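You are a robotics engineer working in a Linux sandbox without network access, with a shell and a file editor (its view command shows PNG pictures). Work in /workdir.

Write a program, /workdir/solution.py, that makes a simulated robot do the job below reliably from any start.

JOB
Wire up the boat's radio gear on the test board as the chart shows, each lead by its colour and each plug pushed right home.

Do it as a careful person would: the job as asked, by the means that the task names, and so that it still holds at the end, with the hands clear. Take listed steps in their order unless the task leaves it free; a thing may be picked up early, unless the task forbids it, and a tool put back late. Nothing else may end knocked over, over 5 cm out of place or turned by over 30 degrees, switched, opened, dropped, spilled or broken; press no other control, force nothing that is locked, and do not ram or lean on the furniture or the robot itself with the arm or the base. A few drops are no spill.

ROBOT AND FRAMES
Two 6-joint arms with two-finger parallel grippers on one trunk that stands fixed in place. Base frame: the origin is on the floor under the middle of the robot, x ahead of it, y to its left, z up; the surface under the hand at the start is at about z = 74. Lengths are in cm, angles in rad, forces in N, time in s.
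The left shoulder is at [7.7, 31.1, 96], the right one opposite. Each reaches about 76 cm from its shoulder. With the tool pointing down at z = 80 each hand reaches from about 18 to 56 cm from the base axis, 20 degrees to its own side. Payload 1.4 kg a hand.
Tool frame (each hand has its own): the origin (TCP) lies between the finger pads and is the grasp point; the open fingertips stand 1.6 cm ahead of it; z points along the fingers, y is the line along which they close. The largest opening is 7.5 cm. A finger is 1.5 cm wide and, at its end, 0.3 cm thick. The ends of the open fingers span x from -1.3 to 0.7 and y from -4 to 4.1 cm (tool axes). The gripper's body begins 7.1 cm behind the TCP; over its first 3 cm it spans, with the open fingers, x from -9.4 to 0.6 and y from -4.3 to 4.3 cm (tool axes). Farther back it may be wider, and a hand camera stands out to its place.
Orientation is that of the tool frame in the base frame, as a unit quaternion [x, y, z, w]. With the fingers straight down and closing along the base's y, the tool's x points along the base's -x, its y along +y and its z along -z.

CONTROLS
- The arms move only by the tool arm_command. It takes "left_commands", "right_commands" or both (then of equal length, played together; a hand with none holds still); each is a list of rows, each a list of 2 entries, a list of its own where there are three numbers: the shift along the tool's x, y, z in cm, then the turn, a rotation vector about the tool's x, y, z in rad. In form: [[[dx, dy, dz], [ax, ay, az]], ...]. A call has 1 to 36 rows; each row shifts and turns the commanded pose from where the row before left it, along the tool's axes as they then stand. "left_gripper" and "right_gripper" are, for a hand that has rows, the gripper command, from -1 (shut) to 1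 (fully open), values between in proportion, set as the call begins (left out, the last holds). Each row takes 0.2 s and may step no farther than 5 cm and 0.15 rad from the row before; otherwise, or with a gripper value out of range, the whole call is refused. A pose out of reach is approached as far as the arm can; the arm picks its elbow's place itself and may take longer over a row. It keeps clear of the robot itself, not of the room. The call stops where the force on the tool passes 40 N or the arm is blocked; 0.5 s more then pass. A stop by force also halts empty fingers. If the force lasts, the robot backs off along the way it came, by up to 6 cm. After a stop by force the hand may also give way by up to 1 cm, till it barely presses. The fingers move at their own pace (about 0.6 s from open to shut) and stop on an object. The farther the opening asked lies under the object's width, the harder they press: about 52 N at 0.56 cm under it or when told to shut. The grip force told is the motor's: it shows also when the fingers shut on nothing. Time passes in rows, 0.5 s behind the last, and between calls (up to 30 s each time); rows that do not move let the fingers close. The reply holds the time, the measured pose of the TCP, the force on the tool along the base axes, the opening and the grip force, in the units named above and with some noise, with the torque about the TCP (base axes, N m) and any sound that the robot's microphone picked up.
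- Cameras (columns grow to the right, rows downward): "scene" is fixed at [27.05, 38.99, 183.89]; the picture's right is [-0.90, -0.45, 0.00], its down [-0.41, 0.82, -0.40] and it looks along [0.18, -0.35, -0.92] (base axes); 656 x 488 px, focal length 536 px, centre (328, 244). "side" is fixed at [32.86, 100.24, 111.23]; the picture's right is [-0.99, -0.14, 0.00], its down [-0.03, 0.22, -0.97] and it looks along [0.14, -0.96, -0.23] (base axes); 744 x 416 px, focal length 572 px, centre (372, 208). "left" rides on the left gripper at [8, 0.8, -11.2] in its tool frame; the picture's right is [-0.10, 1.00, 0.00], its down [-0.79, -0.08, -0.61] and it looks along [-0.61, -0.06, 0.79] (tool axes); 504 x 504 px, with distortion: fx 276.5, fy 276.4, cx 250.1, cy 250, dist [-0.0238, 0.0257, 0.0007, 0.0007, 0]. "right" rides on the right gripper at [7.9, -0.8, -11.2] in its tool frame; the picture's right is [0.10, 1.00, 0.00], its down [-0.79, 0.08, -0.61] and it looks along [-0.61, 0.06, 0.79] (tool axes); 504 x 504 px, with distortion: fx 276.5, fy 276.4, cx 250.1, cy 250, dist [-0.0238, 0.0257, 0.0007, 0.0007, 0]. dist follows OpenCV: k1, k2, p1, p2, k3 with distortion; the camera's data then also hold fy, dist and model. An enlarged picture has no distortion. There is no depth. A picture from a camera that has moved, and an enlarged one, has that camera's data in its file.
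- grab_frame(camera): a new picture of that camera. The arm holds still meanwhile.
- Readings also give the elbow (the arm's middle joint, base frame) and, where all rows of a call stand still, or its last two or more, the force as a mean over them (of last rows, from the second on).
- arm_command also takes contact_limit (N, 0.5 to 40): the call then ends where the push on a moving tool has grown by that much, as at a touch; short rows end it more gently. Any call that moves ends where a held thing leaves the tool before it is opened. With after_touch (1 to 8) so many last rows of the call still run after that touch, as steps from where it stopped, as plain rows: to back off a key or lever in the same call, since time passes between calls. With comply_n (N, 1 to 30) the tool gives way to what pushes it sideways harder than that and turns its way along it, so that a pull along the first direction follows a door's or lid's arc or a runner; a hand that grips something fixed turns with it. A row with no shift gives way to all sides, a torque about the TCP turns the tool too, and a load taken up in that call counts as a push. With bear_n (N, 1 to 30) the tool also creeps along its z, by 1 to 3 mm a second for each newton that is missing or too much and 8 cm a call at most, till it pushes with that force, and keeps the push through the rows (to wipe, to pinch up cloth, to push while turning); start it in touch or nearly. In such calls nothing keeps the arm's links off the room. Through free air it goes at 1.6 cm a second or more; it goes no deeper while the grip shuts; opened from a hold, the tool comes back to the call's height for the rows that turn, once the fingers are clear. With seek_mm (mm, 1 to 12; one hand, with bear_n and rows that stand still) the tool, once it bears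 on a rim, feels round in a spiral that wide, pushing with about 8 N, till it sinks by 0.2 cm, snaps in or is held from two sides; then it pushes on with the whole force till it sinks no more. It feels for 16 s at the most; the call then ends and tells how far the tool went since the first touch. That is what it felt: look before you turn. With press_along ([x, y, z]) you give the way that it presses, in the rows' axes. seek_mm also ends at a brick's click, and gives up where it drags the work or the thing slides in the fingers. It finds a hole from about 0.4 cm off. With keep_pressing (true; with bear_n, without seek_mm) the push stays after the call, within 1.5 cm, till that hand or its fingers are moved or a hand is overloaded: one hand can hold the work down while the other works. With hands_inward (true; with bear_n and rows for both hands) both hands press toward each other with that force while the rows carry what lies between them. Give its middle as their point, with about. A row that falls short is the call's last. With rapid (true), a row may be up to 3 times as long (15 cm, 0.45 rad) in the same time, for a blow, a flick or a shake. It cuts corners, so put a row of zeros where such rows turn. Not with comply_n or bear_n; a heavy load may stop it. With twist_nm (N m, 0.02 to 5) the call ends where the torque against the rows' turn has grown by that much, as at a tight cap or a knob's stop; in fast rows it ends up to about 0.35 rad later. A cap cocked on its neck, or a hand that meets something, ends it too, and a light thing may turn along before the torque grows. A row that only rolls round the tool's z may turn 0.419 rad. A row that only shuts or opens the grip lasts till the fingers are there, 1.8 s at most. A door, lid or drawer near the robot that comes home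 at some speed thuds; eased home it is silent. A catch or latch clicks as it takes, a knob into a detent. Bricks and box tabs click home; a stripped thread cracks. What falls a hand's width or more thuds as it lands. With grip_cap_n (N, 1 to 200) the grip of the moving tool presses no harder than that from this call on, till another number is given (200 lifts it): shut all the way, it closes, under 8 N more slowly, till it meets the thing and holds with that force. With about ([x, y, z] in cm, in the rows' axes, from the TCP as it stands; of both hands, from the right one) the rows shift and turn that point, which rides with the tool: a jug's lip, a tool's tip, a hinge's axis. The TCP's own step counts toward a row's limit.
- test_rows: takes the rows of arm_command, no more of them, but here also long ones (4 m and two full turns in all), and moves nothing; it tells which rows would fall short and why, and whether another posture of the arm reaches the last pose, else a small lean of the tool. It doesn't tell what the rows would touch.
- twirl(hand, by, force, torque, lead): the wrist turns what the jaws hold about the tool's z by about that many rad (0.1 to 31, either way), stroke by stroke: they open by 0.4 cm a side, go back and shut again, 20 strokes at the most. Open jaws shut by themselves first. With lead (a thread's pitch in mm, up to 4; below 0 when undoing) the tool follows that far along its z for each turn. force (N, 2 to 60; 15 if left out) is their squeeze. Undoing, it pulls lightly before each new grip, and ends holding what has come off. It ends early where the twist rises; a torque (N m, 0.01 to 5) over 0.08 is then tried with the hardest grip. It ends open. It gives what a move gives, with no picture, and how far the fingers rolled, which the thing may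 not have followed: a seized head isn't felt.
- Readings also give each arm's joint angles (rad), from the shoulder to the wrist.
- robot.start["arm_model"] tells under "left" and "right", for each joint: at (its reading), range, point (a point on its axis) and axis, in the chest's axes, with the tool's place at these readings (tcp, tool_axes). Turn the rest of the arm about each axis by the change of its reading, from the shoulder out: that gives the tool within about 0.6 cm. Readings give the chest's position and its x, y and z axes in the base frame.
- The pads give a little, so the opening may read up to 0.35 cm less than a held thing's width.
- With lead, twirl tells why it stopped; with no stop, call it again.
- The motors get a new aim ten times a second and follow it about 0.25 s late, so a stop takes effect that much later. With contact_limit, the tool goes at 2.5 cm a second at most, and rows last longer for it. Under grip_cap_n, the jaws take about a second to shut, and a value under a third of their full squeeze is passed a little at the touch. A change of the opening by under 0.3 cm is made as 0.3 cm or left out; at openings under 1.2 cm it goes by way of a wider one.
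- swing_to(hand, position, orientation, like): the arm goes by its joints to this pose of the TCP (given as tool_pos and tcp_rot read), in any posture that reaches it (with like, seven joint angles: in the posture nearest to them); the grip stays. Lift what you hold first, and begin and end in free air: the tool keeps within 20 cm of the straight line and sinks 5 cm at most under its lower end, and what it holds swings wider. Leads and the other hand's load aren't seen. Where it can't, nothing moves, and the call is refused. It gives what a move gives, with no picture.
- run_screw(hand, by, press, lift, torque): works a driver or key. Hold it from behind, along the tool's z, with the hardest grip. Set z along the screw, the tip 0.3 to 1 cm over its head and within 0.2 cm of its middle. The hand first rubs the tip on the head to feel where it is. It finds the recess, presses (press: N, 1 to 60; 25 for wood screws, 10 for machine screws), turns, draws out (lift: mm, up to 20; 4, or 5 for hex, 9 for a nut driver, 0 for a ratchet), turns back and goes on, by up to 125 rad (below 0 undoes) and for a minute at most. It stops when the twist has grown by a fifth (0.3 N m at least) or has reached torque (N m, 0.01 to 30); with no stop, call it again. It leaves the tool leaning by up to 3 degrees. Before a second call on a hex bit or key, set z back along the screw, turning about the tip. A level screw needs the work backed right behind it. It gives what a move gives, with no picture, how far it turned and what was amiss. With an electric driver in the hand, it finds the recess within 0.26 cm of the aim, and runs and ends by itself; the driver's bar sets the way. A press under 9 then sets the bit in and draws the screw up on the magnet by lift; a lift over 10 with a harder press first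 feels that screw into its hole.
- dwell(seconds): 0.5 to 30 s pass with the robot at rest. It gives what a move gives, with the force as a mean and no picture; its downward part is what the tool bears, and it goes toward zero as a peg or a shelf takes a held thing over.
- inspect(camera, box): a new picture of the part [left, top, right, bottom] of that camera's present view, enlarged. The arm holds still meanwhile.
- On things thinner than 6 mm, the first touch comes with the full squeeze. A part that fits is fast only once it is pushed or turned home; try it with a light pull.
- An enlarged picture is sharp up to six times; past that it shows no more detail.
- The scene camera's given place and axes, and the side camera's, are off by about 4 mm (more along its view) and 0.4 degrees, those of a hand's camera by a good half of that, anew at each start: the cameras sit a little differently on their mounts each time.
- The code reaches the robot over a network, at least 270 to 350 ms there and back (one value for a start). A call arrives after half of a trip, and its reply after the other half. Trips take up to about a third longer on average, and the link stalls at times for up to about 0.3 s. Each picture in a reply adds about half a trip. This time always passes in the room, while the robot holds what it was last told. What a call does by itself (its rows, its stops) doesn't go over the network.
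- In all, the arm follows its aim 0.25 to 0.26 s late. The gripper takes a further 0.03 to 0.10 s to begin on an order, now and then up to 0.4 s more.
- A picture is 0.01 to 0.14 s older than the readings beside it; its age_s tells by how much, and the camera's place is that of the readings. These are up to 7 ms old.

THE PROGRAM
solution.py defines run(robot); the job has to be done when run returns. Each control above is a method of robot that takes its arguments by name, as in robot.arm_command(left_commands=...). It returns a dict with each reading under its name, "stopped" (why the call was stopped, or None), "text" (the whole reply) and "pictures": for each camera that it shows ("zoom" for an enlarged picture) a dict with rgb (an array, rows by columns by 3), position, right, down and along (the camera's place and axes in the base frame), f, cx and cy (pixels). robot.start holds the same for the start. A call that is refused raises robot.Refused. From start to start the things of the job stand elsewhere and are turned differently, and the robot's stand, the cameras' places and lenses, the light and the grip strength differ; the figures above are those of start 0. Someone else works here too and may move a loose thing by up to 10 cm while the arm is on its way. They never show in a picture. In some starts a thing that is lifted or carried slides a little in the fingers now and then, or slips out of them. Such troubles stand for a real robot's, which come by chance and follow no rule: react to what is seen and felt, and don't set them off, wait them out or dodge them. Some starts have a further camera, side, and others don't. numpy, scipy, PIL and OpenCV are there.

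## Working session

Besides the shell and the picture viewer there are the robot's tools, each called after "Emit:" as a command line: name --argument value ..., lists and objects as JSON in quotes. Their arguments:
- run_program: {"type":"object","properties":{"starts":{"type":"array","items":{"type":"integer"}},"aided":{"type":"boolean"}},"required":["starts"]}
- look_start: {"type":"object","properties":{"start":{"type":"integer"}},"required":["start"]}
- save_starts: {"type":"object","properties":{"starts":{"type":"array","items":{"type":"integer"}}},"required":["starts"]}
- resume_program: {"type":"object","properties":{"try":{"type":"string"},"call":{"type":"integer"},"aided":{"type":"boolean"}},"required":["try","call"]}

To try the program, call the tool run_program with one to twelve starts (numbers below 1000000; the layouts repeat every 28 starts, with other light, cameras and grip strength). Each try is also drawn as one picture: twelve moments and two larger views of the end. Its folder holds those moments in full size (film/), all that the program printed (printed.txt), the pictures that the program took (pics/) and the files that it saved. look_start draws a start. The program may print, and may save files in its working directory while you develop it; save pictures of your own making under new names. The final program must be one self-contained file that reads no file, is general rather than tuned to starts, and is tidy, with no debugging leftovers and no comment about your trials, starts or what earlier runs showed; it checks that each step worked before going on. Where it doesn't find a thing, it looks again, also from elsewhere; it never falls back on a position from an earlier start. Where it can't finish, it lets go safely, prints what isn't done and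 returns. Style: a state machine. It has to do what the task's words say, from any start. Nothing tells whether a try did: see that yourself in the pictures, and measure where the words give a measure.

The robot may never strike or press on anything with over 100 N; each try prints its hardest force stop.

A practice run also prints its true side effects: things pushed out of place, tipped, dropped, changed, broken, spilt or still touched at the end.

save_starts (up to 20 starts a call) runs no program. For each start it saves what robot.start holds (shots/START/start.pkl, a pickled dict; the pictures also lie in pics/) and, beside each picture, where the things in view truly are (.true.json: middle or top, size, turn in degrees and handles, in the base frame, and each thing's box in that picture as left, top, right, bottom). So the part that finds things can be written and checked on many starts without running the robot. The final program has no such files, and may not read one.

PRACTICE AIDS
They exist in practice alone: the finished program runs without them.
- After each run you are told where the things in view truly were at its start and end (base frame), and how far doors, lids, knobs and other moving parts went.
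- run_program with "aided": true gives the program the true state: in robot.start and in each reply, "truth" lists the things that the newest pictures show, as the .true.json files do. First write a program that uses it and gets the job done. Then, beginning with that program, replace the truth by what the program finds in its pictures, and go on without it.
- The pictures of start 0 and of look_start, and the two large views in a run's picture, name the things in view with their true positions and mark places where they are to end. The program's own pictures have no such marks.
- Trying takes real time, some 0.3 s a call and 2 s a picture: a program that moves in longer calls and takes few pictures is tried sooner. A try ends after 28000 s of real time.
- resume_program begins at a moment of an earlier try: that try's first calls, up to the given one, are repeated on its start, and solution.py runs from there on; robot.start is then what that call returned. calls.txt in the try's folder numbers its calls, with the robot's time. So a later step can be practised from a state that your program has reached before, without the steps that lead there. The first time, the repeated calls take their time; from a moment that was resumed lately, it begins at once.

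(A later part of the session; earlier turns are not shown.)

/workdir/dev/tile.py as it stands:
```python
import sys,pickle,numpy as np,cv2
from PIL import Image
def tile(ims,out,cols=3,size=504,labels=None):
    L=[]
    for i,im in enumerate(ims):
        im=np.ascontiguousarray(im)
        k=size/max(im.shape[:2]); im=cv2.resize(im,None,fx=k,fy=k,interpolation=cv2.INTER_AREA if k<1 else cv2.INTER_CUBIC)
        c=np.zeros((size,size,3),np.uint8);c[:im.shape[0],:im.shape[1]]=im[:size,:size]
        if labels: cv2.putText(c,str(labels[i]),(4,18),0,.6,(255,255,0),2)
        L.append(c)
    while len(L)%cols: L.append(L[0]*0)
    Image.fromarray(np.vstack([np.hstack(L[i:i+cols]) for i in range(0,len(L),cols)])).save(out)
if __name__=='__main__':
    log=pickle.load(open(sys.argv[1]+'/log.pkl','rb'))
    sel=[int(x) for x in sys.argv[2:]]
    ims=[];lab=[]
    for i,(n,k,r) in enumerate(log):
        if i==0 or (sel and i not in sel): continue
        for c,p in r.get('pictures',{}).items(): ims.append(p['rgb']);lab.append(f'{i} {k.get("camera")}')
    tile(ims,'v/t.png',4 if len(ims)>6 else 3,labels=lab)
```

Emit:
run_program --starts '[30,36,48,42,37,22]' --aided true

```text
start 30: the program ran to its end; ended at 12 s after 9 calls; force stops 0; side effects: none; picture: runs/016_start30/film.png
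truly, at the start (base frame, cm): green lead middle [58.7, 15.1, 74.2]; green plug middle [40.5, 17.2, 74.6], turned 83.0 degrees; green plug middle [76.9, 13.0, 74.6], turned -97.0 degrees; blue lead middle [34.9, -18.2, 74.3]; blue plug middle [26.4, -2.3, 74.6], turned 27.0 degrees; blue plug middle [38.0, -35.1, 74.6], turned 173.0 degrees; yellow lead middle [31.5, -14.1, 74.2]; yellow plug middle [35.6, 4.7, 74.6], turned 19.0 degrees; yellow plug middle [29.9, -32.3, 74.6], turned -143.0 degrees; red lead middle [54.0, -51.2, 74.2]; red plug middle [36.3, -54.5, 74.6], turned 100.0 degrees; red plug middle [71.8, -48.1, 74.6], turned -80.0 degrees; radio test board middle [53.1, -15.7, 80.2], turned -88.0 degrees; scrap tray middle [33.5, 26.0, 75.4], turned -90.0 degrees
truly, at the end (base frame, cm): green lead middle [58.7, 15.1, 74.2]; green plug middle [40.5, 17.2, 74.6], turned 83.0 degrees; green plug middle [76.9, 13.0, 74.6], turned -97.0 degrees; blue lead middle [34.9, -18.2, 74.3]; blue plug middle [26.4, -2.3, 74.6], turned 27.0 degrees; blue plug middle [38.0, -35.1, 74.6], turned 173.0 degrees; yellow lead middle [31.5, -14.1, 74.2]; yellow plug middle [35.6, 4.7, 74.6], turned 19.0 degrees; red lead middle [54.0, -51.2, 74.2]; red plug middle [71.8, -48.1, 74.6], turned -80.0 degrees; launch hull middle [47.0, 40.0, 79.0], turned -90.0 degrees; scrap tray middle [33.5, 26.0, 75.4], turned -90.0 degrees; thumb nut middle [37.3, 42.0, 74.8], turned 0.0 degrees; radio test board middle [53.1, -15.7, 80.2], turned -88.0 degrees; motor clamp middle [31.8, 42.0, 74.5], turned -95.0 degrees; new motor middle [34.4, 54.2, 75.1], turned -86.0 degrees
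## 1 arm_command {'left_commands': 1, 'right_commands': 1, 'left_gripper': -1, 'right_gripper': -1} real 0.6 t 1.7 pics [] stopped None
## 2 swing_to {'hand': 'left', 'position': [31.0, 14.0, 101.0], 'orientation': [0.0, 0.9990482215818577, 0.0, 0.04361938736533599], 'like': [0.5201655189282787, 0.17626310845594473, 0.0, 1.5019799723240572, 1.3875777739715738, 1.6141283620030562, 0.5185228032178678]} real 0.5 t 3.0 pics [] stopped None
   err [ 0.68 -0.55  0.25] [-0.005  0.012 -0.025 -0.009 -0.01   0.038]
## 3 swing_to {'hand': 'right', 'position': [31.0, -24.0, 101.0], 'orientation': [0.0, 0.9990482215818577, 0.0, 0.04361938736533599], 'like': [0.21157840433095593, 0.033643009257637746, 0.0, 1.6605742636028609, 1.3620453633778156, 1.5891003483626571, 0.21079696711890472]} real 0.5 t 4.1 pics [] stopped None
   err [0.19 0.18 0.11] [-0.004 -0.018  0.013 -0.027 -0.022 -0.029]
## 4 grab_frame {'camera': 'left'} real 0.7 t None pics ['left'] stopped None
## 5 grab_frame {'camera': 'right'} real 0.6 t None pics ['right'] stopped None
## 6 arm_command {'left_commands': 9} real 1.1 t 7.7 pics [] stopped None
   want [ 38.  30. 101.] err [-0.17  0.06 -0.23] rot [0.676 1.446 1.014] F [1.2, -0.4, 1.0] w 0.0 38.0
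## 7 grab_frame {'camera': 'left'} real 0.9 t None pics ['left'] stopped None
## 8 arm_command {'right_commands': 9} real 1.1 t 10.9 pics [] stopped None
   want [ 36.  -8. 100.] err [-0.73 -0.44  0.15] rot [0.222 1.054 0.809] F [-2.6, -2.3, -1.3] w 0.0 38.0
## 9 grab_frame {'camera': 'right'} real 0.9 t None pics ['right'] stopped None

start 36: the program ran to its end; ended at 11 s after 9 calls; force stops 0; side effects: none; picture: runs/016_start36/film.png
truly, at the start (base frame, cm): green lead middle [55.6, 20.8, 74.3]; green plug middle [37.3, 19.9, 74.6], turned 93.0 degrees; green plug middle [73.8, 21.5, 74.6], turned -87.0 degrees; blue lead middle [33.5, -4.4, 74.2]; blue plug middle [29.1, 12.9, 74.6], turned 2.0 degrees; blue plug middle [38.4, -21.8, 74.6], turned -169.0 degrees; yellow lead middle [32.6, -0.2, 74.3]; yellow plug middle [31.9, 20.4, 74.6], turned 9.0 degrees; yellow plug middle [33.0, -20.8, 74.6], turned -172.0 degrees; red lead middle [53.2, -37.1, 74.2]; red plug middle [35.1, -37.8, 74.6], turned 92.0 degrees; red plug middle [71.3, -36.5, 74.6], turned -88.0 degrees; radio test board middle [51.9, -6.9, 80.3], turned -100.0 degrees; scrap tray middle [33.5, 36.0, 75.4], turned -90.0 degrees
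truly, at the end (base frame, cm): green lead middle [55.6, 20.8, 74.3]; green plug middle [37.3, 19.9, 74.6], turned 93.0 degrees; green plug middle [73.8, 21.5, 74.6], turned -87.0 degrees; blue lead middle [33.5, -4.4, 74.2]; blue plug middle [29.1, 12.9, 74.6], turned 2.0 degrees; blue plug middle [38.4, -21.8, 74.6], turned -169.0 degrees; yellow lead middle [32.6, -0.2, 74.3]; yellow plug middle [31.9, 20.4, 74.6], turned 9.0 degrees; yellow plug middle [33.0, -20.8, 74.6], turned -172.0 degrees; red lead middle [53.2, -37.1, 74.2]; red plug middle [35.1, -37.8, 74.6], turned 92.0 degrees; red plug middle [71.3, -36.5, 74.6], turned -88.0 degrees; scrap tray middle [33.5, 36.0, 75.4], turned -90.0 degrees; radio test board middle [51.9, -6.9, 80.3], turned -100.0 degrees; launch hull middle [47.0, 50.0, 79.0], turned -90.0 degrees; thumb nut middle [37.3, 52.0, 74.8], turned 0.0 degrees
## 1 arm_command {'left_commands': 1, 'right_commands': 1, 'left_gripper': -1, 'right_gripper': -1} real 0.5 t 1.3 pics [] stopped None
## 2 swing_to {'hand': 'left', 'position': [31.0, 14.0, 101.0], 'orientation': [0.0, 0.9990482215818577, 0.0, 0.04361938736533599], 'like': [0.5201655189282787, 0.17626310845594473, 0.0, 1.5019799723240572, 1.3875777739715738, 1.6141283620030562, 0.5185228032178678]} real 0.4 t 2.4 pics [] stopped None
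   err [ 0.2  -0.46 -1.1 ] [ 0.002  0.021  0.022 -0.028 -0.007  0.036]
## 3 swing_to {'hand': 'right', 'position': [31.0, -24.0, 101.0], 'orientation': [0.0, 0.9990482215818577, 0.0, 0.04361938736533599], 'like': [0.21157840433095593, 0.033643009257637746, 0.0, 1.6605742636028609, 1.3620453633778156, 1.5891003483626571, 0.21079696711890472]} real 0.4 t 3.5 pics [] stopped None
   err [-0.5  0.4  0.2] [ 0.006  0.011 -0.017  0.034 -0.013  0.018]
## 4 grab_frame {'camera': 'left'} real 0.7 t None pics ['left'] stopped None
## 5 grab_frame {'camera': 'right'} real 0.6 t None pics ['right'] stopped None
## 6 arm_command {'left_commands': 9} real 0.9 t 7.0 pics [] stopped None
   want [ 38.  30. 101.] err [-0.67  0.14 -0.45] rot [0.705 2.256 0.786] F [0.4, 0.1, 0.3] w 0.0 44.3
## 7 grab_frame {'camera': 'left'} real 0.7 t None pics ['left'] stopped None
## 8 arm_command {'right_commands': 9} real 0.9 t 10.1 pics [] stopped None
   want [ 36.  -8. 100.] err [-0.72 -0.57  0.06] rot [0.108 1.401 0.561] F [-2.1, -2.2, -2.0] w 0.0 41.7
## 9 grab_frame {'camera': 'right'} real 0.6 t None pics ['right'] stopped None

start 48: the program ran to its end; ended at 12 s after 9 calls; force stops 0; side effects: none; picture: runs/016_start48/film.png
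truly, at the start (base frame, cm): green lead middle [54.0, 14.3, 74.2]; green plug middle [35.8, 12.7, 74.6], turned 95.0 degrees; green plug middle [72.2, 15.9, 74.6], turned -85.0 degrees; blue lead middle [43.4, -8.6, 74.2]; blue plug middle [43.4, 9.7, 74.6], turned 0.0 degrees; blue plug middle [43.4, -26.9, 74.6], turned 180.0 degrees; yellow lead middle [38.6, -16.1, 74.2]; yellow plug middle [34.5, 4.1, 74.6], turned 12.0 degrees; yellow plug middle [42.8, -36.2, 74.6], turned -168.0 degrees; red lead middle [61.2, -47.8, 74.2]; red plug middle [43.4, -51.0, 74.6], turned 100.0 degrees; red plug middle [79.0, -44.9, 74.6], turned -80.0 degrees; scrap tray middle [38.5, 26.0, 75.4], turned -90.0 degrees; radio test board middle [54.9, -14.2, 80.2], turned -83.0 degrees
truly, at the end (base frame, cm): green lead middle [54.0, 14.3, 74.2]; green plug middle [35.8, 12.7, 74.6], turned 95.0 degrees; green plug middle [72.2, 15.9, 74.6], turned -85.0 degrees; blue lead middle [43.4, -8.6, 74.2]; blue plug middle [43.4, 9.7, 74.6], turned 0.0 degrees; blue plug middle [43.4, -26.9, 74.6], turned 180.0 degrees; yellow lead middle [38.6, -16.1, 74.2]; yellow plug middle [34.5, 4.1, 74.6], turned 12.0 degrees; yellow plug middle [42.8, -36.2, 74.6], turned -168.0 degrees; red lead middle [61.2, -47.8, 74.2]; red plug middle [43.4, -51.0, 74.6], turned 100.0 degrees; red plug middle [79.0, -44.9, 74.6], turned -80.0 degrees; scrap tray middle [38.5, 26.0, 75.4], turned -90.0 degrees; launch hull middle [52.0, 40.0, 79.0], turned -90.0 degrees; motor clamp middle [36.8, 42.0, 74.5], turned -95.0 degrees; thumb nut middle [42.3, 42.0, 74.8], turned 0.0 degrees
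## 1 arm_command {'left_commands': 1, 'right_commands': 1, 'left_gripper': -1, 'right_gripper': -1} real 0.6 t 1.7 pics [] stopped None
## 2 swing_to {'hand': 'left', 'position': [31.0, 14.0, 101.0], 'orientation': [0.0, 0.9990482215818577, 0.0, 0.04361938736533599], 'like': [0.5201655189282787, 0.17626310845594473, 0.0, 1.5019799723240572, 1.3875777739715738, 1.6141283620030562, 0.5185228032178678]} real 0.5 t 3.0 pics [] stopped None
   err [ 0.61 -0.51  0.24] [-0.003  0.012 -0.025 -0.004 -0.005  0.041]
## 3 swing_to {'hand': 'right', 'position': [31.0, -24.0, 101.0], 'orientation': [0.0, 0.9990482215818577, 0.0, 0.04361938736533599], 'like': [0.21157840433095593, 0.033643009257637746, 0.0, 1.6605742636028609, 1.3620453633778156, 1.5891003483626571, 0.21079696711890472]} real 0.4 t 4.1 pics [] stopped None
   err [ 0.18  0.12 -0.01] [-0.008 -0.015  0.015 -0.025 -0.025 -0.033]
## 4 grab_frame {'camera': 'left'} real 0.7 t None pics ['left'] stopped None
## 5 grab_frame {'camera': 'right'} real 0.6 t None pics ['right'] stopped None
## 6 arm_command {'left_commands': 9} real 1.0 t 7.8 pics [] stopped None
   want [ 38.  30. 101.] err [-0.66  0.24 -0.45] rot [0.903 2.142 1.043] F [-0.3, -0.2, -0.3] w 0.0 40.8
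## 7 grab_frame {'camera': 'left'} real 0.8 t None pics ['left'] stopped None
## 8 arm_command {'right_commands': 9} real 1.1 t 11.0 pics [] stopped None
   want [ 36.  -8. 100.] err [-0.91 -0.58 -0.11] rot [0.279 1.53  0.931] F [-2.1, -2.4, -1.2] w 0.0 44.0
## 9 grab_frame {'camera': 'right'} real 0.8 t None pics ['right'] stopped None

start 42: the program ran to its end; ended at 12 s after 9 calls; force stops 0; side effects: none; picture: runs/016_start42/film.png
truly, at the start (base frame, cm): green lead middle [55.0, 13.8, 74.2]; green plug middle [36.7, 13.8, 74.6], turned 90.0 degrees; green plug middle [73.3, 13.7, 74.6], turned -90.0 degrees; blue lead middle [42.5, -11.9, 74.2]; blue plug middle [42.8, 6.4, 74.6], turned -1.0 degrees; blue plug middle [42.3, -30.2, 74.6], turned 179.0 degrees; yellow lead middle [37.9, -20.8, 74.2]; yellow plug middle [39.7, -0.4, 74.6], turned -5.0 degrees; yellow plug middle [36.1, -41.3, 74.6], turned 175.0 degrees; red lead middle [58.9, -49.9, 74.2]; red plug middle [41.4, -54.4, 74.6], turned 104.0 degrees; radio test board middle [55.4, -13.8, 80.2], turned -101.0 degrees; scrap tray middle [38.5, 26.0, 75.4], turned -90.0 degrees
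truly, at the end (base frame, cm): green lead middle [55.0, 13.8, 74.2]; green plug middle [36.7, 13.8, 74.6], turned 90.0 degrees; green plug middle [73.3, 13.7, 74.6], turned -90.0 degrees; blue lead middle [42.5, -11.9, 74.2]; blue plug middle [42.8, 6.4, 74.6], turned -1.0 degrees; blue plug middle [42.3, -30.2, 74.6], turned 179.0 degrees; yellow lead middle [37.9, -20.8, 74.2]; yellow plug middle [39.7, -0.4, 74.6], turned -5.0 degrees; yellow plug middle [36.1, -41.3, 74.6], turned 175.0 degrees; red lead middle [58.9, -49.9, 74.2]; red plug middle [41.4, -54.4, 74.6], turned 104.0 degrees; red plug middle [76.4, -45.6, 74.6], turned -76.0 degrees; scrap tray middle [38.5, 26.0, 75.4], turned -90.0 degrees; launch hull middle [52.0, 40.0, 79.0], turned -90.0 degrees; motor clamp middle [36.8, 42.0, 74.5], turned -95.0 degrees; thumb nut middle [42.3, 42.0, 74.8], turned 0.0 degrees
## 1 arm_command {'left_commands': 1, 'right_commands': 1, 'left_gripper': -1, 'right_gripper': -1} real 0.6 t 1.6 pics [] stopped None
## 2 swing_to {'hand': 'left', 'position': [31.0, 14.0, 101.0], 'orientation': [0.0, 0.9990482215818577, 0.0, 0.04361938736533599], 'like': [0.5201655189282787, 0.17626310845594473, 0.0, 1.5019799723240572, 1.3875777739715738, 1.6141283620030562, 0.5185228032178678]} real 0.5 t 2.9 pics [] stopped None
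   err [ 0.33 -0.37  0.33] [-0.003  0.012 -0.027  0.01  -0.007  0.041]
## 3 swing_to {'hand': 'right', 'position': [31.0, -24.0, 101.0], 'orientation': [0.0, 0.9990482215818577, 0.0, 0.04361938736533599], 'like': [0.21157840433095593, 0.033643009257637746, 0.0, 1.6605742636028609, 1.3620453633778156, 1.5891003483626571, 0.21079696711890472]} real 0.4 t 4.1 pics [] stopped None
   err [-0.43  0.01  0.12] [-0.004  0.017 -0.019  0.038 -0.015 -0.01 ]
## 4 grab_frame {'camera': 'left'} real 0.8 t None pics ['left'] stopped None
## 5 grab_frame {'camera': 'right'} real 0.8 t None pics ['right'] stopped None
## 6 arm_command {'left_commands': 9} real 1.0 t 8.1 pics [] stopped None
   want [ 38.  30. 101.] err [-0.38  0.07 -0.33] rot [0.691 1.674 0.9  ] F [0.2, -0.1, 0.1] w 0.0 44.4
## 7 grab_frame {'camera': 'left'} real 0.7 t None pics ['left'] stopped None
## 8 arm_command {'right_commands': 9} real 1.0 t 11.4 pics [] stopped None
   want [ 36.  -8. 100.] err [-0.65 -0.51  0.02] rot [-0.129  1.495  0.533] F [-2.2, -2.8, -2.0] w 0.0 43.6
## 9 grab_frame {'camera': 'right'} real 1.0 t None pics ['right'] stopped None

start 37: the program ran to its end; ended at 12 s after 9 calls; force stops 0; side effects: none; picture: runs/016_start37/film.png
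truly, at the start (base frame, cm): green lead middle [51.9, 23.8, 74.2]; green plug middle [33.7, 21.6, 74.6], turned 97.0 degrees; green plug middle [70.0, 26.0, 74.6], turned -83.0 degrees; blue lead middle [39.0, -7.1, 74.2]; blue plug middle [41.5, 11.0, 74.6], turned -11.0 degrees; blue plug middle [37.2, -25.2, 74.6], turned 174.0 degrees; yellow lead middle [40.7, -0.6, 74.3]; yellow plug middle [40.4, 19.7, 74.6], turned -8.0 degrees; yellow plug middle [41.0, -21.0, 74.6], turned 178.0 degrees; red lead middle [57.2, -34.8, 74.2]; red plug middle [39.6, -39.3, 74.6], turned 104.0 degrees; red plug middle [74.7, -30.5, 74.6], turned -76.0 degrees; radio test board middle [53.1, -5.4, 80.2], turned -83.0 degrees; scrap tray middle [33.5, 36.0, 75.4], turned -90.0 degrees
truly, at the end (base frame, cm): green lead middle [51.9, 23.8, 74.2]; green plug middle [33.7, 21.6, 74.6], turned 97.0 degrees; green plug middle [70.0, 26.0, 74.6], turned -83.0 degrees; blue lead middle [39.0, -7.1, 74.2]; blue plug middle [41.5, 11.0, 74.6], turned -11.0 degrees; blue plug middle [37.2, -25.2, 74.6], turned 174.0 degrees; yellow lead middle [40.7, -0.6, 74.3]; yellow plug middle [40.4, 19.7, 74.6], turned -8.0 degrees; yellow plug middle [41.0, -21.0, 74.6], turned 178.0 degrees; red lead middle [57.2, -34.8, 74.2]; red plug middle [39.6, -39.3, 74.6], turned 104.0 degrees; red plug middle [74.7, -30.5, 74.6], turned -76.0 degrees; scrap tray middle [33.5, 36.0, 75.4], turned -90.0 degrees; radio test board middle [53.1, -5.4, 80.2], turned -83.0 degrees; launch hull middle [47.0, 50.0, 79.0], turned -90.0 degrees; thumb nut middle [37.3, 52.0, 74.8], turned 0.0 degrees
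## 1 arm_command {'left_commands': 1, 'right_commands': 1, 'left_gripper': -1, 'right_gripper': -1} real 0.6 t 1.7 pics [] stopped None
## 2 swing_to {'hand': 'left', 'position': [31.0, 14.0, 101.0], 'orientation': [0.0, 0.9990482215818577, 0.0, 0.04361938736533599], 'like': [0.5201655189282787, 0.17626310845594473, 0.0, 1.5019799723240572, 1.3875777739715738, 1.6141283620030562, 0.5185228032178678]} real 0.4 t 2.9 pics [] stopped None
   err [ 0.81 -0.83  0.01] [-0.003  0.016 -0.02  -0.021 -0.017  0.034]
## 3 swing_to {'hand': 'right', 'position': [31.0, -24.0, 101.0], 'orientation': [0.0, 0.9990482215818577, 0.0, 0.04361938736533599], 'like': [0.21157840433095593, 0.033643009257637746, 0.0, 1.6605742636028609, 1.3620453633778156, 1.5891003483626571, 0.21079696711890472]} real 0.4 t 4.2 pics [] stopped None
   err [-0.16  0.39  0.14] [ 0.001  0.017 -0.02   0.024 -0.015  0.037]
## 4 grab_frame {'camera': 'left'} real 0.7 t None pics ['left'] stopped None
## 5 grab_frame {'camera': 'right'} real 0.6 t None pics ['right'] stopped None
## 6 arm_command {'left_commands': 9} real 1.0 t 7.9 pics [] stopped None
   want [ 38.  30. 101.] err [-0.32  0.11 -0.24] rot [0.577 1.446 0.885] F [1.0, -0.9, 0.7] w 0.0 39.3
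## 7 grab_frame {'camera': 'left'} real 0.7 t None pics ['left'] stopped None
## 8 arm_command {'right_commands': 9} real 1.0 t 11.1 pics [] stopped None
   want [ 36.  -8. 100.] err [-0.67 -0.21  0.18] rot [0.256 1.186 0.46 ] F [-2.1, -1.7, -1.6] w 0.0 34.2
## 9 grab_frame {'camera': 'right'} real 0.7 t None pics ['right'] stopped None

start 22: the program ran to its end; ended at 12 s after 9 calls; force stops 0; side effects: none; picture: runs/016_start22/film.png
truly, at the start (base frame, cm): green lead middle [58.2, 15.9, 74.2]; green plug middle [40.0, 14.3, 74.6], turned 95.0 degrees; green plug middle [76.5, 17.5, 74.6], turned -85.0 degrees; blue lead middle [43.3, -10.0, 74.2]; blue plug middle [43.3, 8.3, 74.6], turned 0.0 degrees; blue plug middle [43.4, -28.3, 74.6], turned -180.0 degrees; yellow lead middle [34.0, -12.5, 74.2]; yellow plug middle [35.0, 8.1, 74.6], turned -3.0 degrees; yellow plug middle [33.1, -33.0, 74.6], turned 177.0 degrees; red lead middle [60.2, -37.9, 74.2]; red plug middle [42.1, -38.6, 74.6], turned 92.0 degrees; red plug middle [78.2, -37.4, 74.6], turned -88.0 degrees; motor clamp middle [36.8, 47.0, 74.5], turned -95.0 degrees; scrap tray middle [38.5, 31.0, 75.4], turned -90.0 degrees; thumb nut middle [42.3, 47.0, 74.8], turned 0.0 degrees; launch hull middle [52.0, 45.0, 79.0], turned -90.0 degrees
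truly, at the end (base frame, cm): green lead middle [58.2, 15.9, 74.2]; green plug middle [40.0, 14.3, 74.6], turned 95.0 degrees; green plug middle [76.5, 17.5, 74.6], turned -85.0 degrees; blue lead middle [43.3, -10.0, 74.2]; blue plug middle [43.3, 8.3, 74.6], turned 0.0 degrees; blue plug middle [43.4, -28.3, 74.6], turned -180.0 degrees; yellow lead middle [34.0, -12.5, 74.2]; yellow plug middle [35.0, 8.1, 74.6], turned -3.0 degrees; yellow plug middle [33.1, -33.0, 74.6], turned 177.0 degrees; red lead middle [60.2, -37.9, 74.2]; red plug middle [42.1, -38.6, 74.6], turned 92.0 degrees; red plug middle [78.2, -37.4, 74.6], turned -88.0 degrees; scrap tray middle [38.5, 31.0, 75.4], turned -90.0 degrees; launch hull middle [52.0, 45.0, 79.0], turned -90.0 degrees; radio test board middle [56.2, -10.8, 80.3], turned -100.0 degrees; motor clamp middle [36.8, 47.0, 74.5], turned -95.0 degrees
## 1 arm_command {'left_commands': 1, 'right_commands': 1, 'left_gripper': -1, 'right_gripper': -1} real 0.6 t 1.7 pics [] stopped None
## 2 swing_to {'hand': 'left', 'position': [31.0, 14.0, 101.0], 'orientation': [0.0, 0.9990482215818577, 0.0, 0.04361938736533599], 'like': [0.5201655189282787, 0.17626310845594473, 0.0, 1.5019799723240572, 1.3875777739715738, 1.6141283620030562, 0.5185228032178678]} real 0.7 t 3.4 pics [] stopped None
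   err [-0.11 -0.13  0.16] [-0.003 -0.019  0.016 -0.02  -0.026 -0.044]
## 3 swing_to {'hand': 'right', 'position': [31.0, -24.0, 101.0], 'orientation': [0.0, 0.9990482215818577, 0.0, 0.04361938736533599], 'like': [0.21157840433095593, 0.033643009257637746, 0.0, 1.6605742636028609, 1.3620453633778156, 1.5891003483626571, 0.21079696711890472]} real 0.4 t 4.5 pics [] stopped None
   err [ 0.41  0.15 -0.85] [-0.008  0.018  0.016 -0.03  -0.022 -0.026]
## 4 grab_frame {'camera': 'left'} real 0.7 t None pics ['left'] stopped None
## 5 grab_frame {'camera': 'right'} real 0.6 t None pics ['right'] stopped None
## 6 arm_command {'left_commands': 9} real 1.0 t 8.1 pics [] stopped None
   want [ 38.  30. 101.] err [-0.49  0.09 -0.43] rot [0.849 1.788 0.574] F [0.2, -0.4, 0.6] w 0.0 40.6
## 7 grab_frame {'camera': 'left'} real 0.8 t None pics ['left'] stopped None
## 8 arm_command {'right_commands': 9} real 0.9 t 11.3 pics [] stopped None
   want [ 36.  -8. 100.] err [-0.88 -0.47  0.04] rot [-0.271  1.482  0.744] F [-2.1, -2.2, -0.7] w 0.0 40.7
## 9 grab_frame {'camera': 'right'} real 0.9 t None pics ['right'] stopped None
```

```bash
cd /workdir; python - <<'EOF'
import pickle,sys,glob
sys.path.insert(0,'dev')
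from tile import tile
ims=[];lab=[]
for d in sorted(glob.glob('runs/01[56]_*'))[:4]:
    log=pickle.load(open(d+'/log.pkl','rb'))
    for n,k,r in log[1:]:
        for c,p in r.get('pictures',{}).items(): ims.append(p['rgb']);lab.append(d[9:]+' '+c)
tile(ims,'v/t.png',4,490,lab)
EOF
```

```text
(no output)
```

View /workdir/v/t.png

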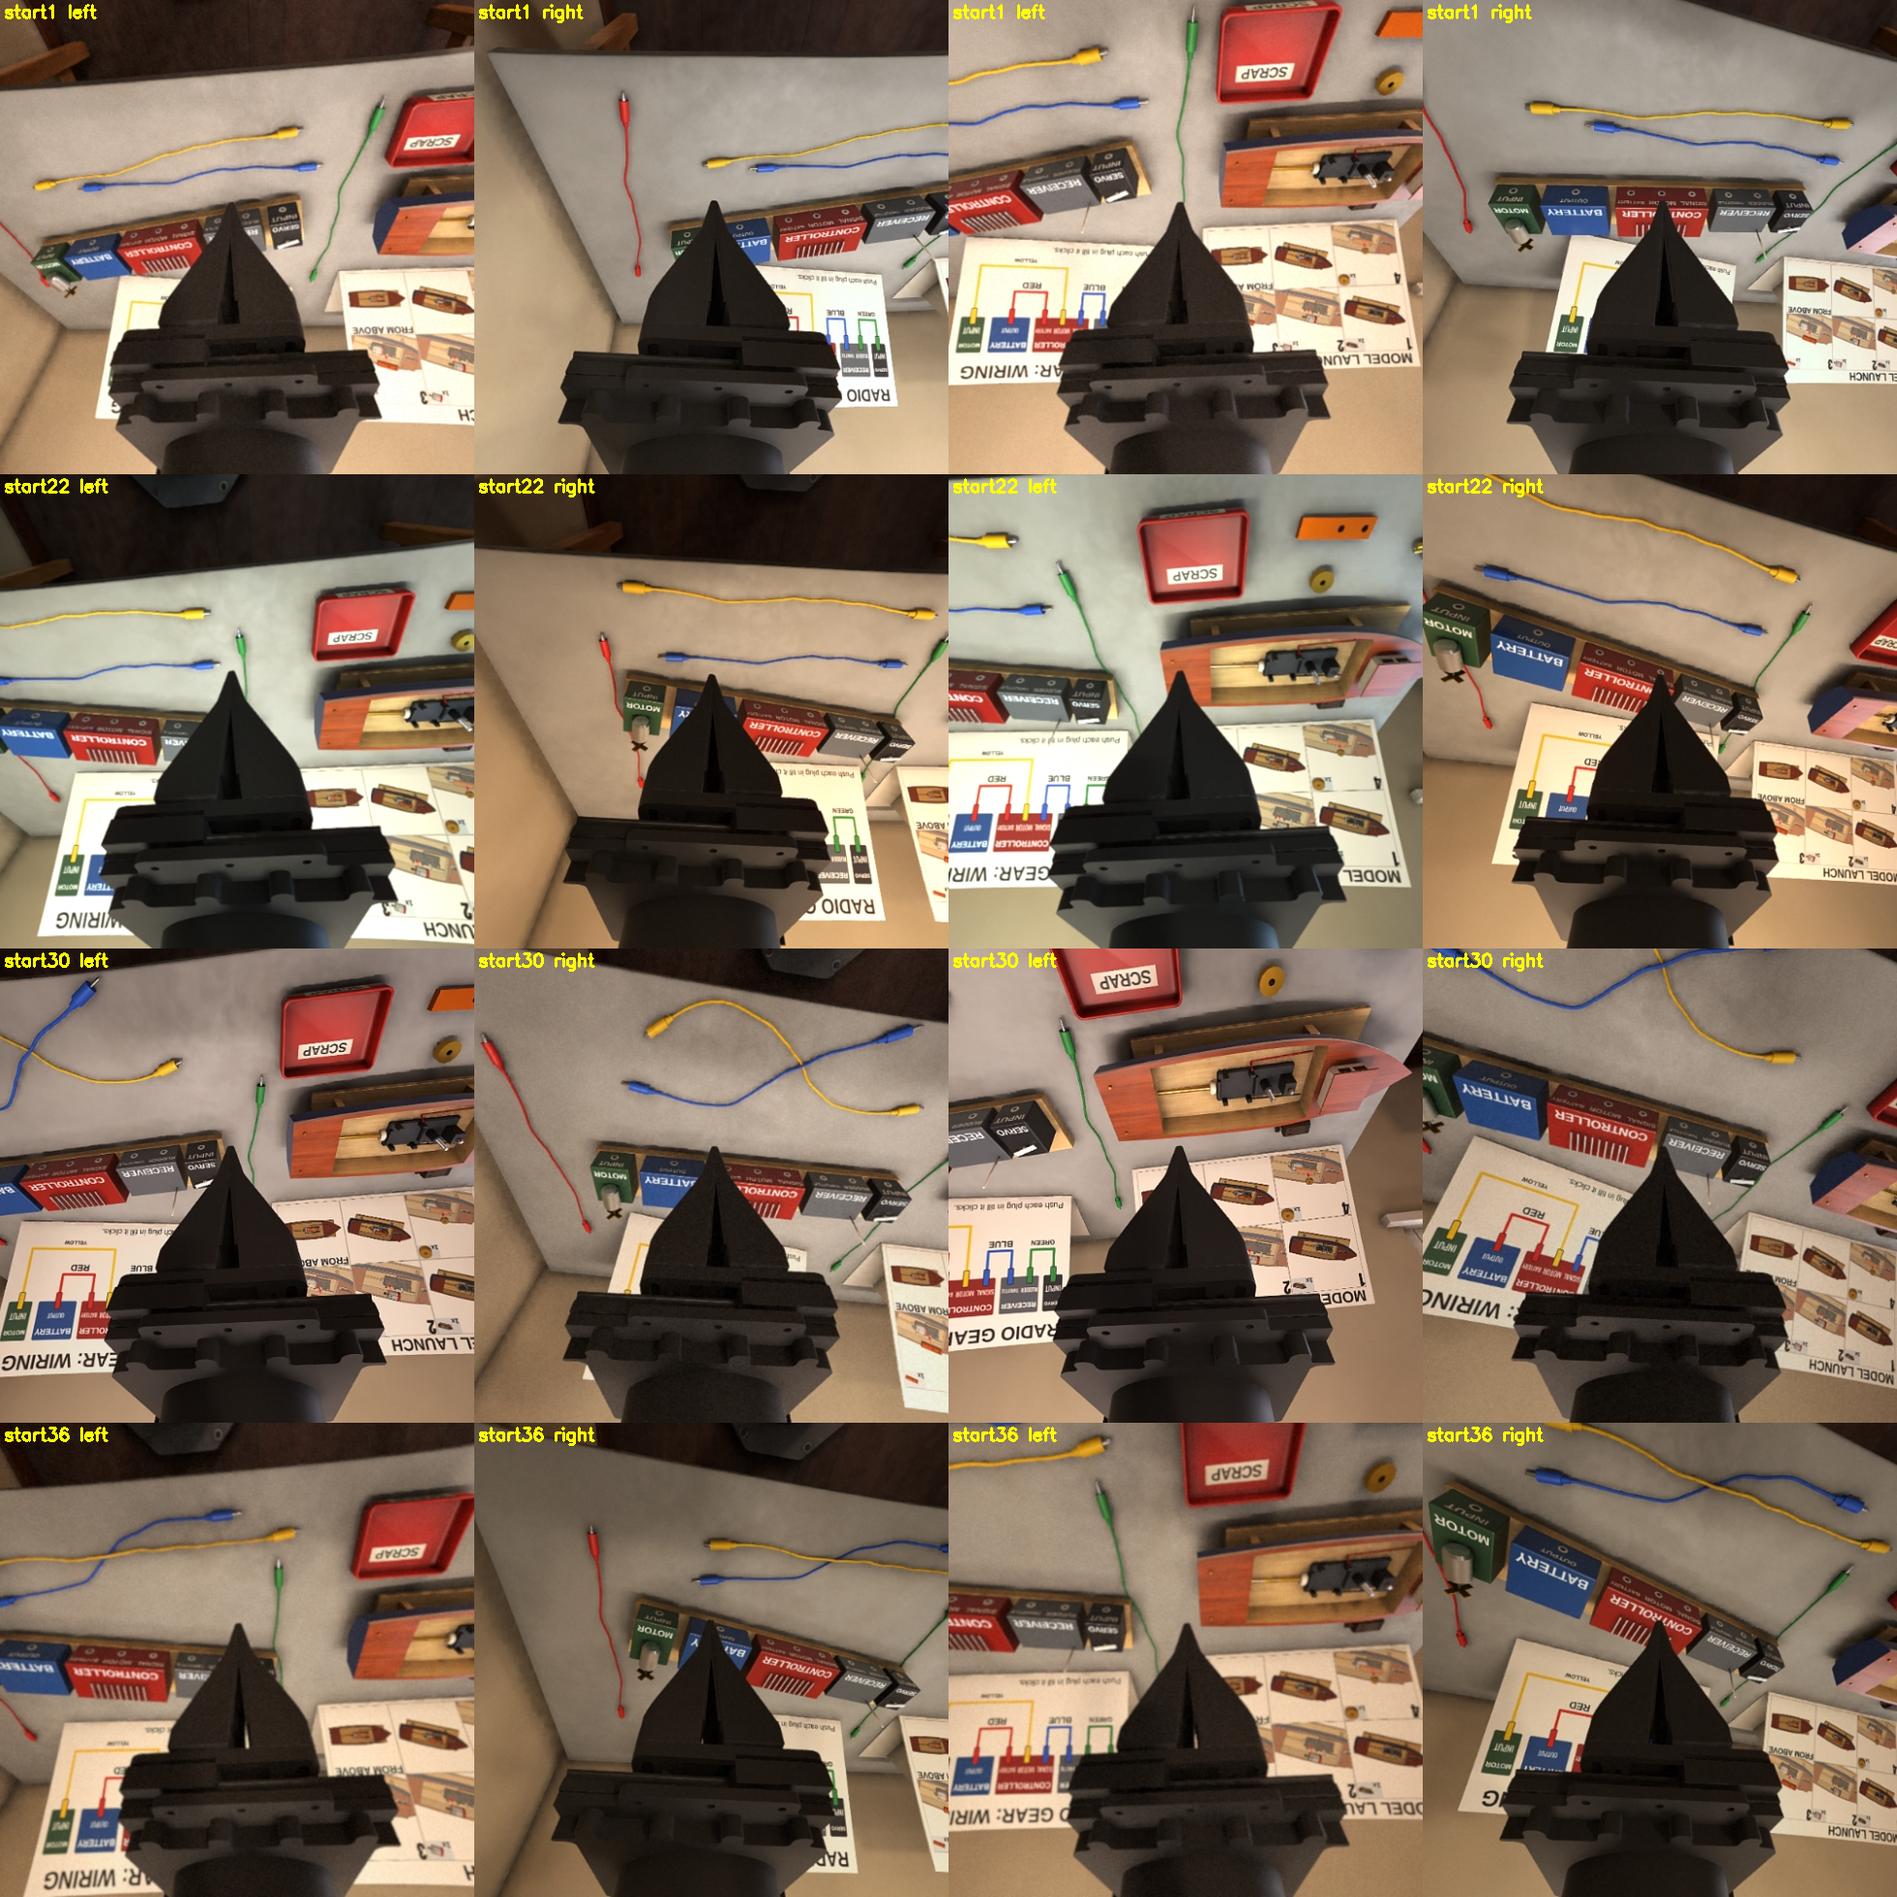

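```bash
cd /workdir; ls; ls dev runs
```

```text
dev
pics
runs
shots
solution.py
start0
v
dev:
arm0.py
base.py
col1.py
ik.py
ins1.py
ins2.py
ins3.py
ins4.py
ins5.py
kin.py
layouts.py
tile.py
vis0.py

runs:
003_start0
004_start0
005_start0
006_start23
007_start23
008_start23
009_start23
010_start23
011_start23
012_start23
013_start23
014_start1
014_start13
014_start14
014_start2
014_start20
014_start22
014_start24
014_start26
014_start3
014_start7
014_start8
014_start9
015_start1
016_start22
016_start30
016_start36
016_start37
016_start42
016_start48
```

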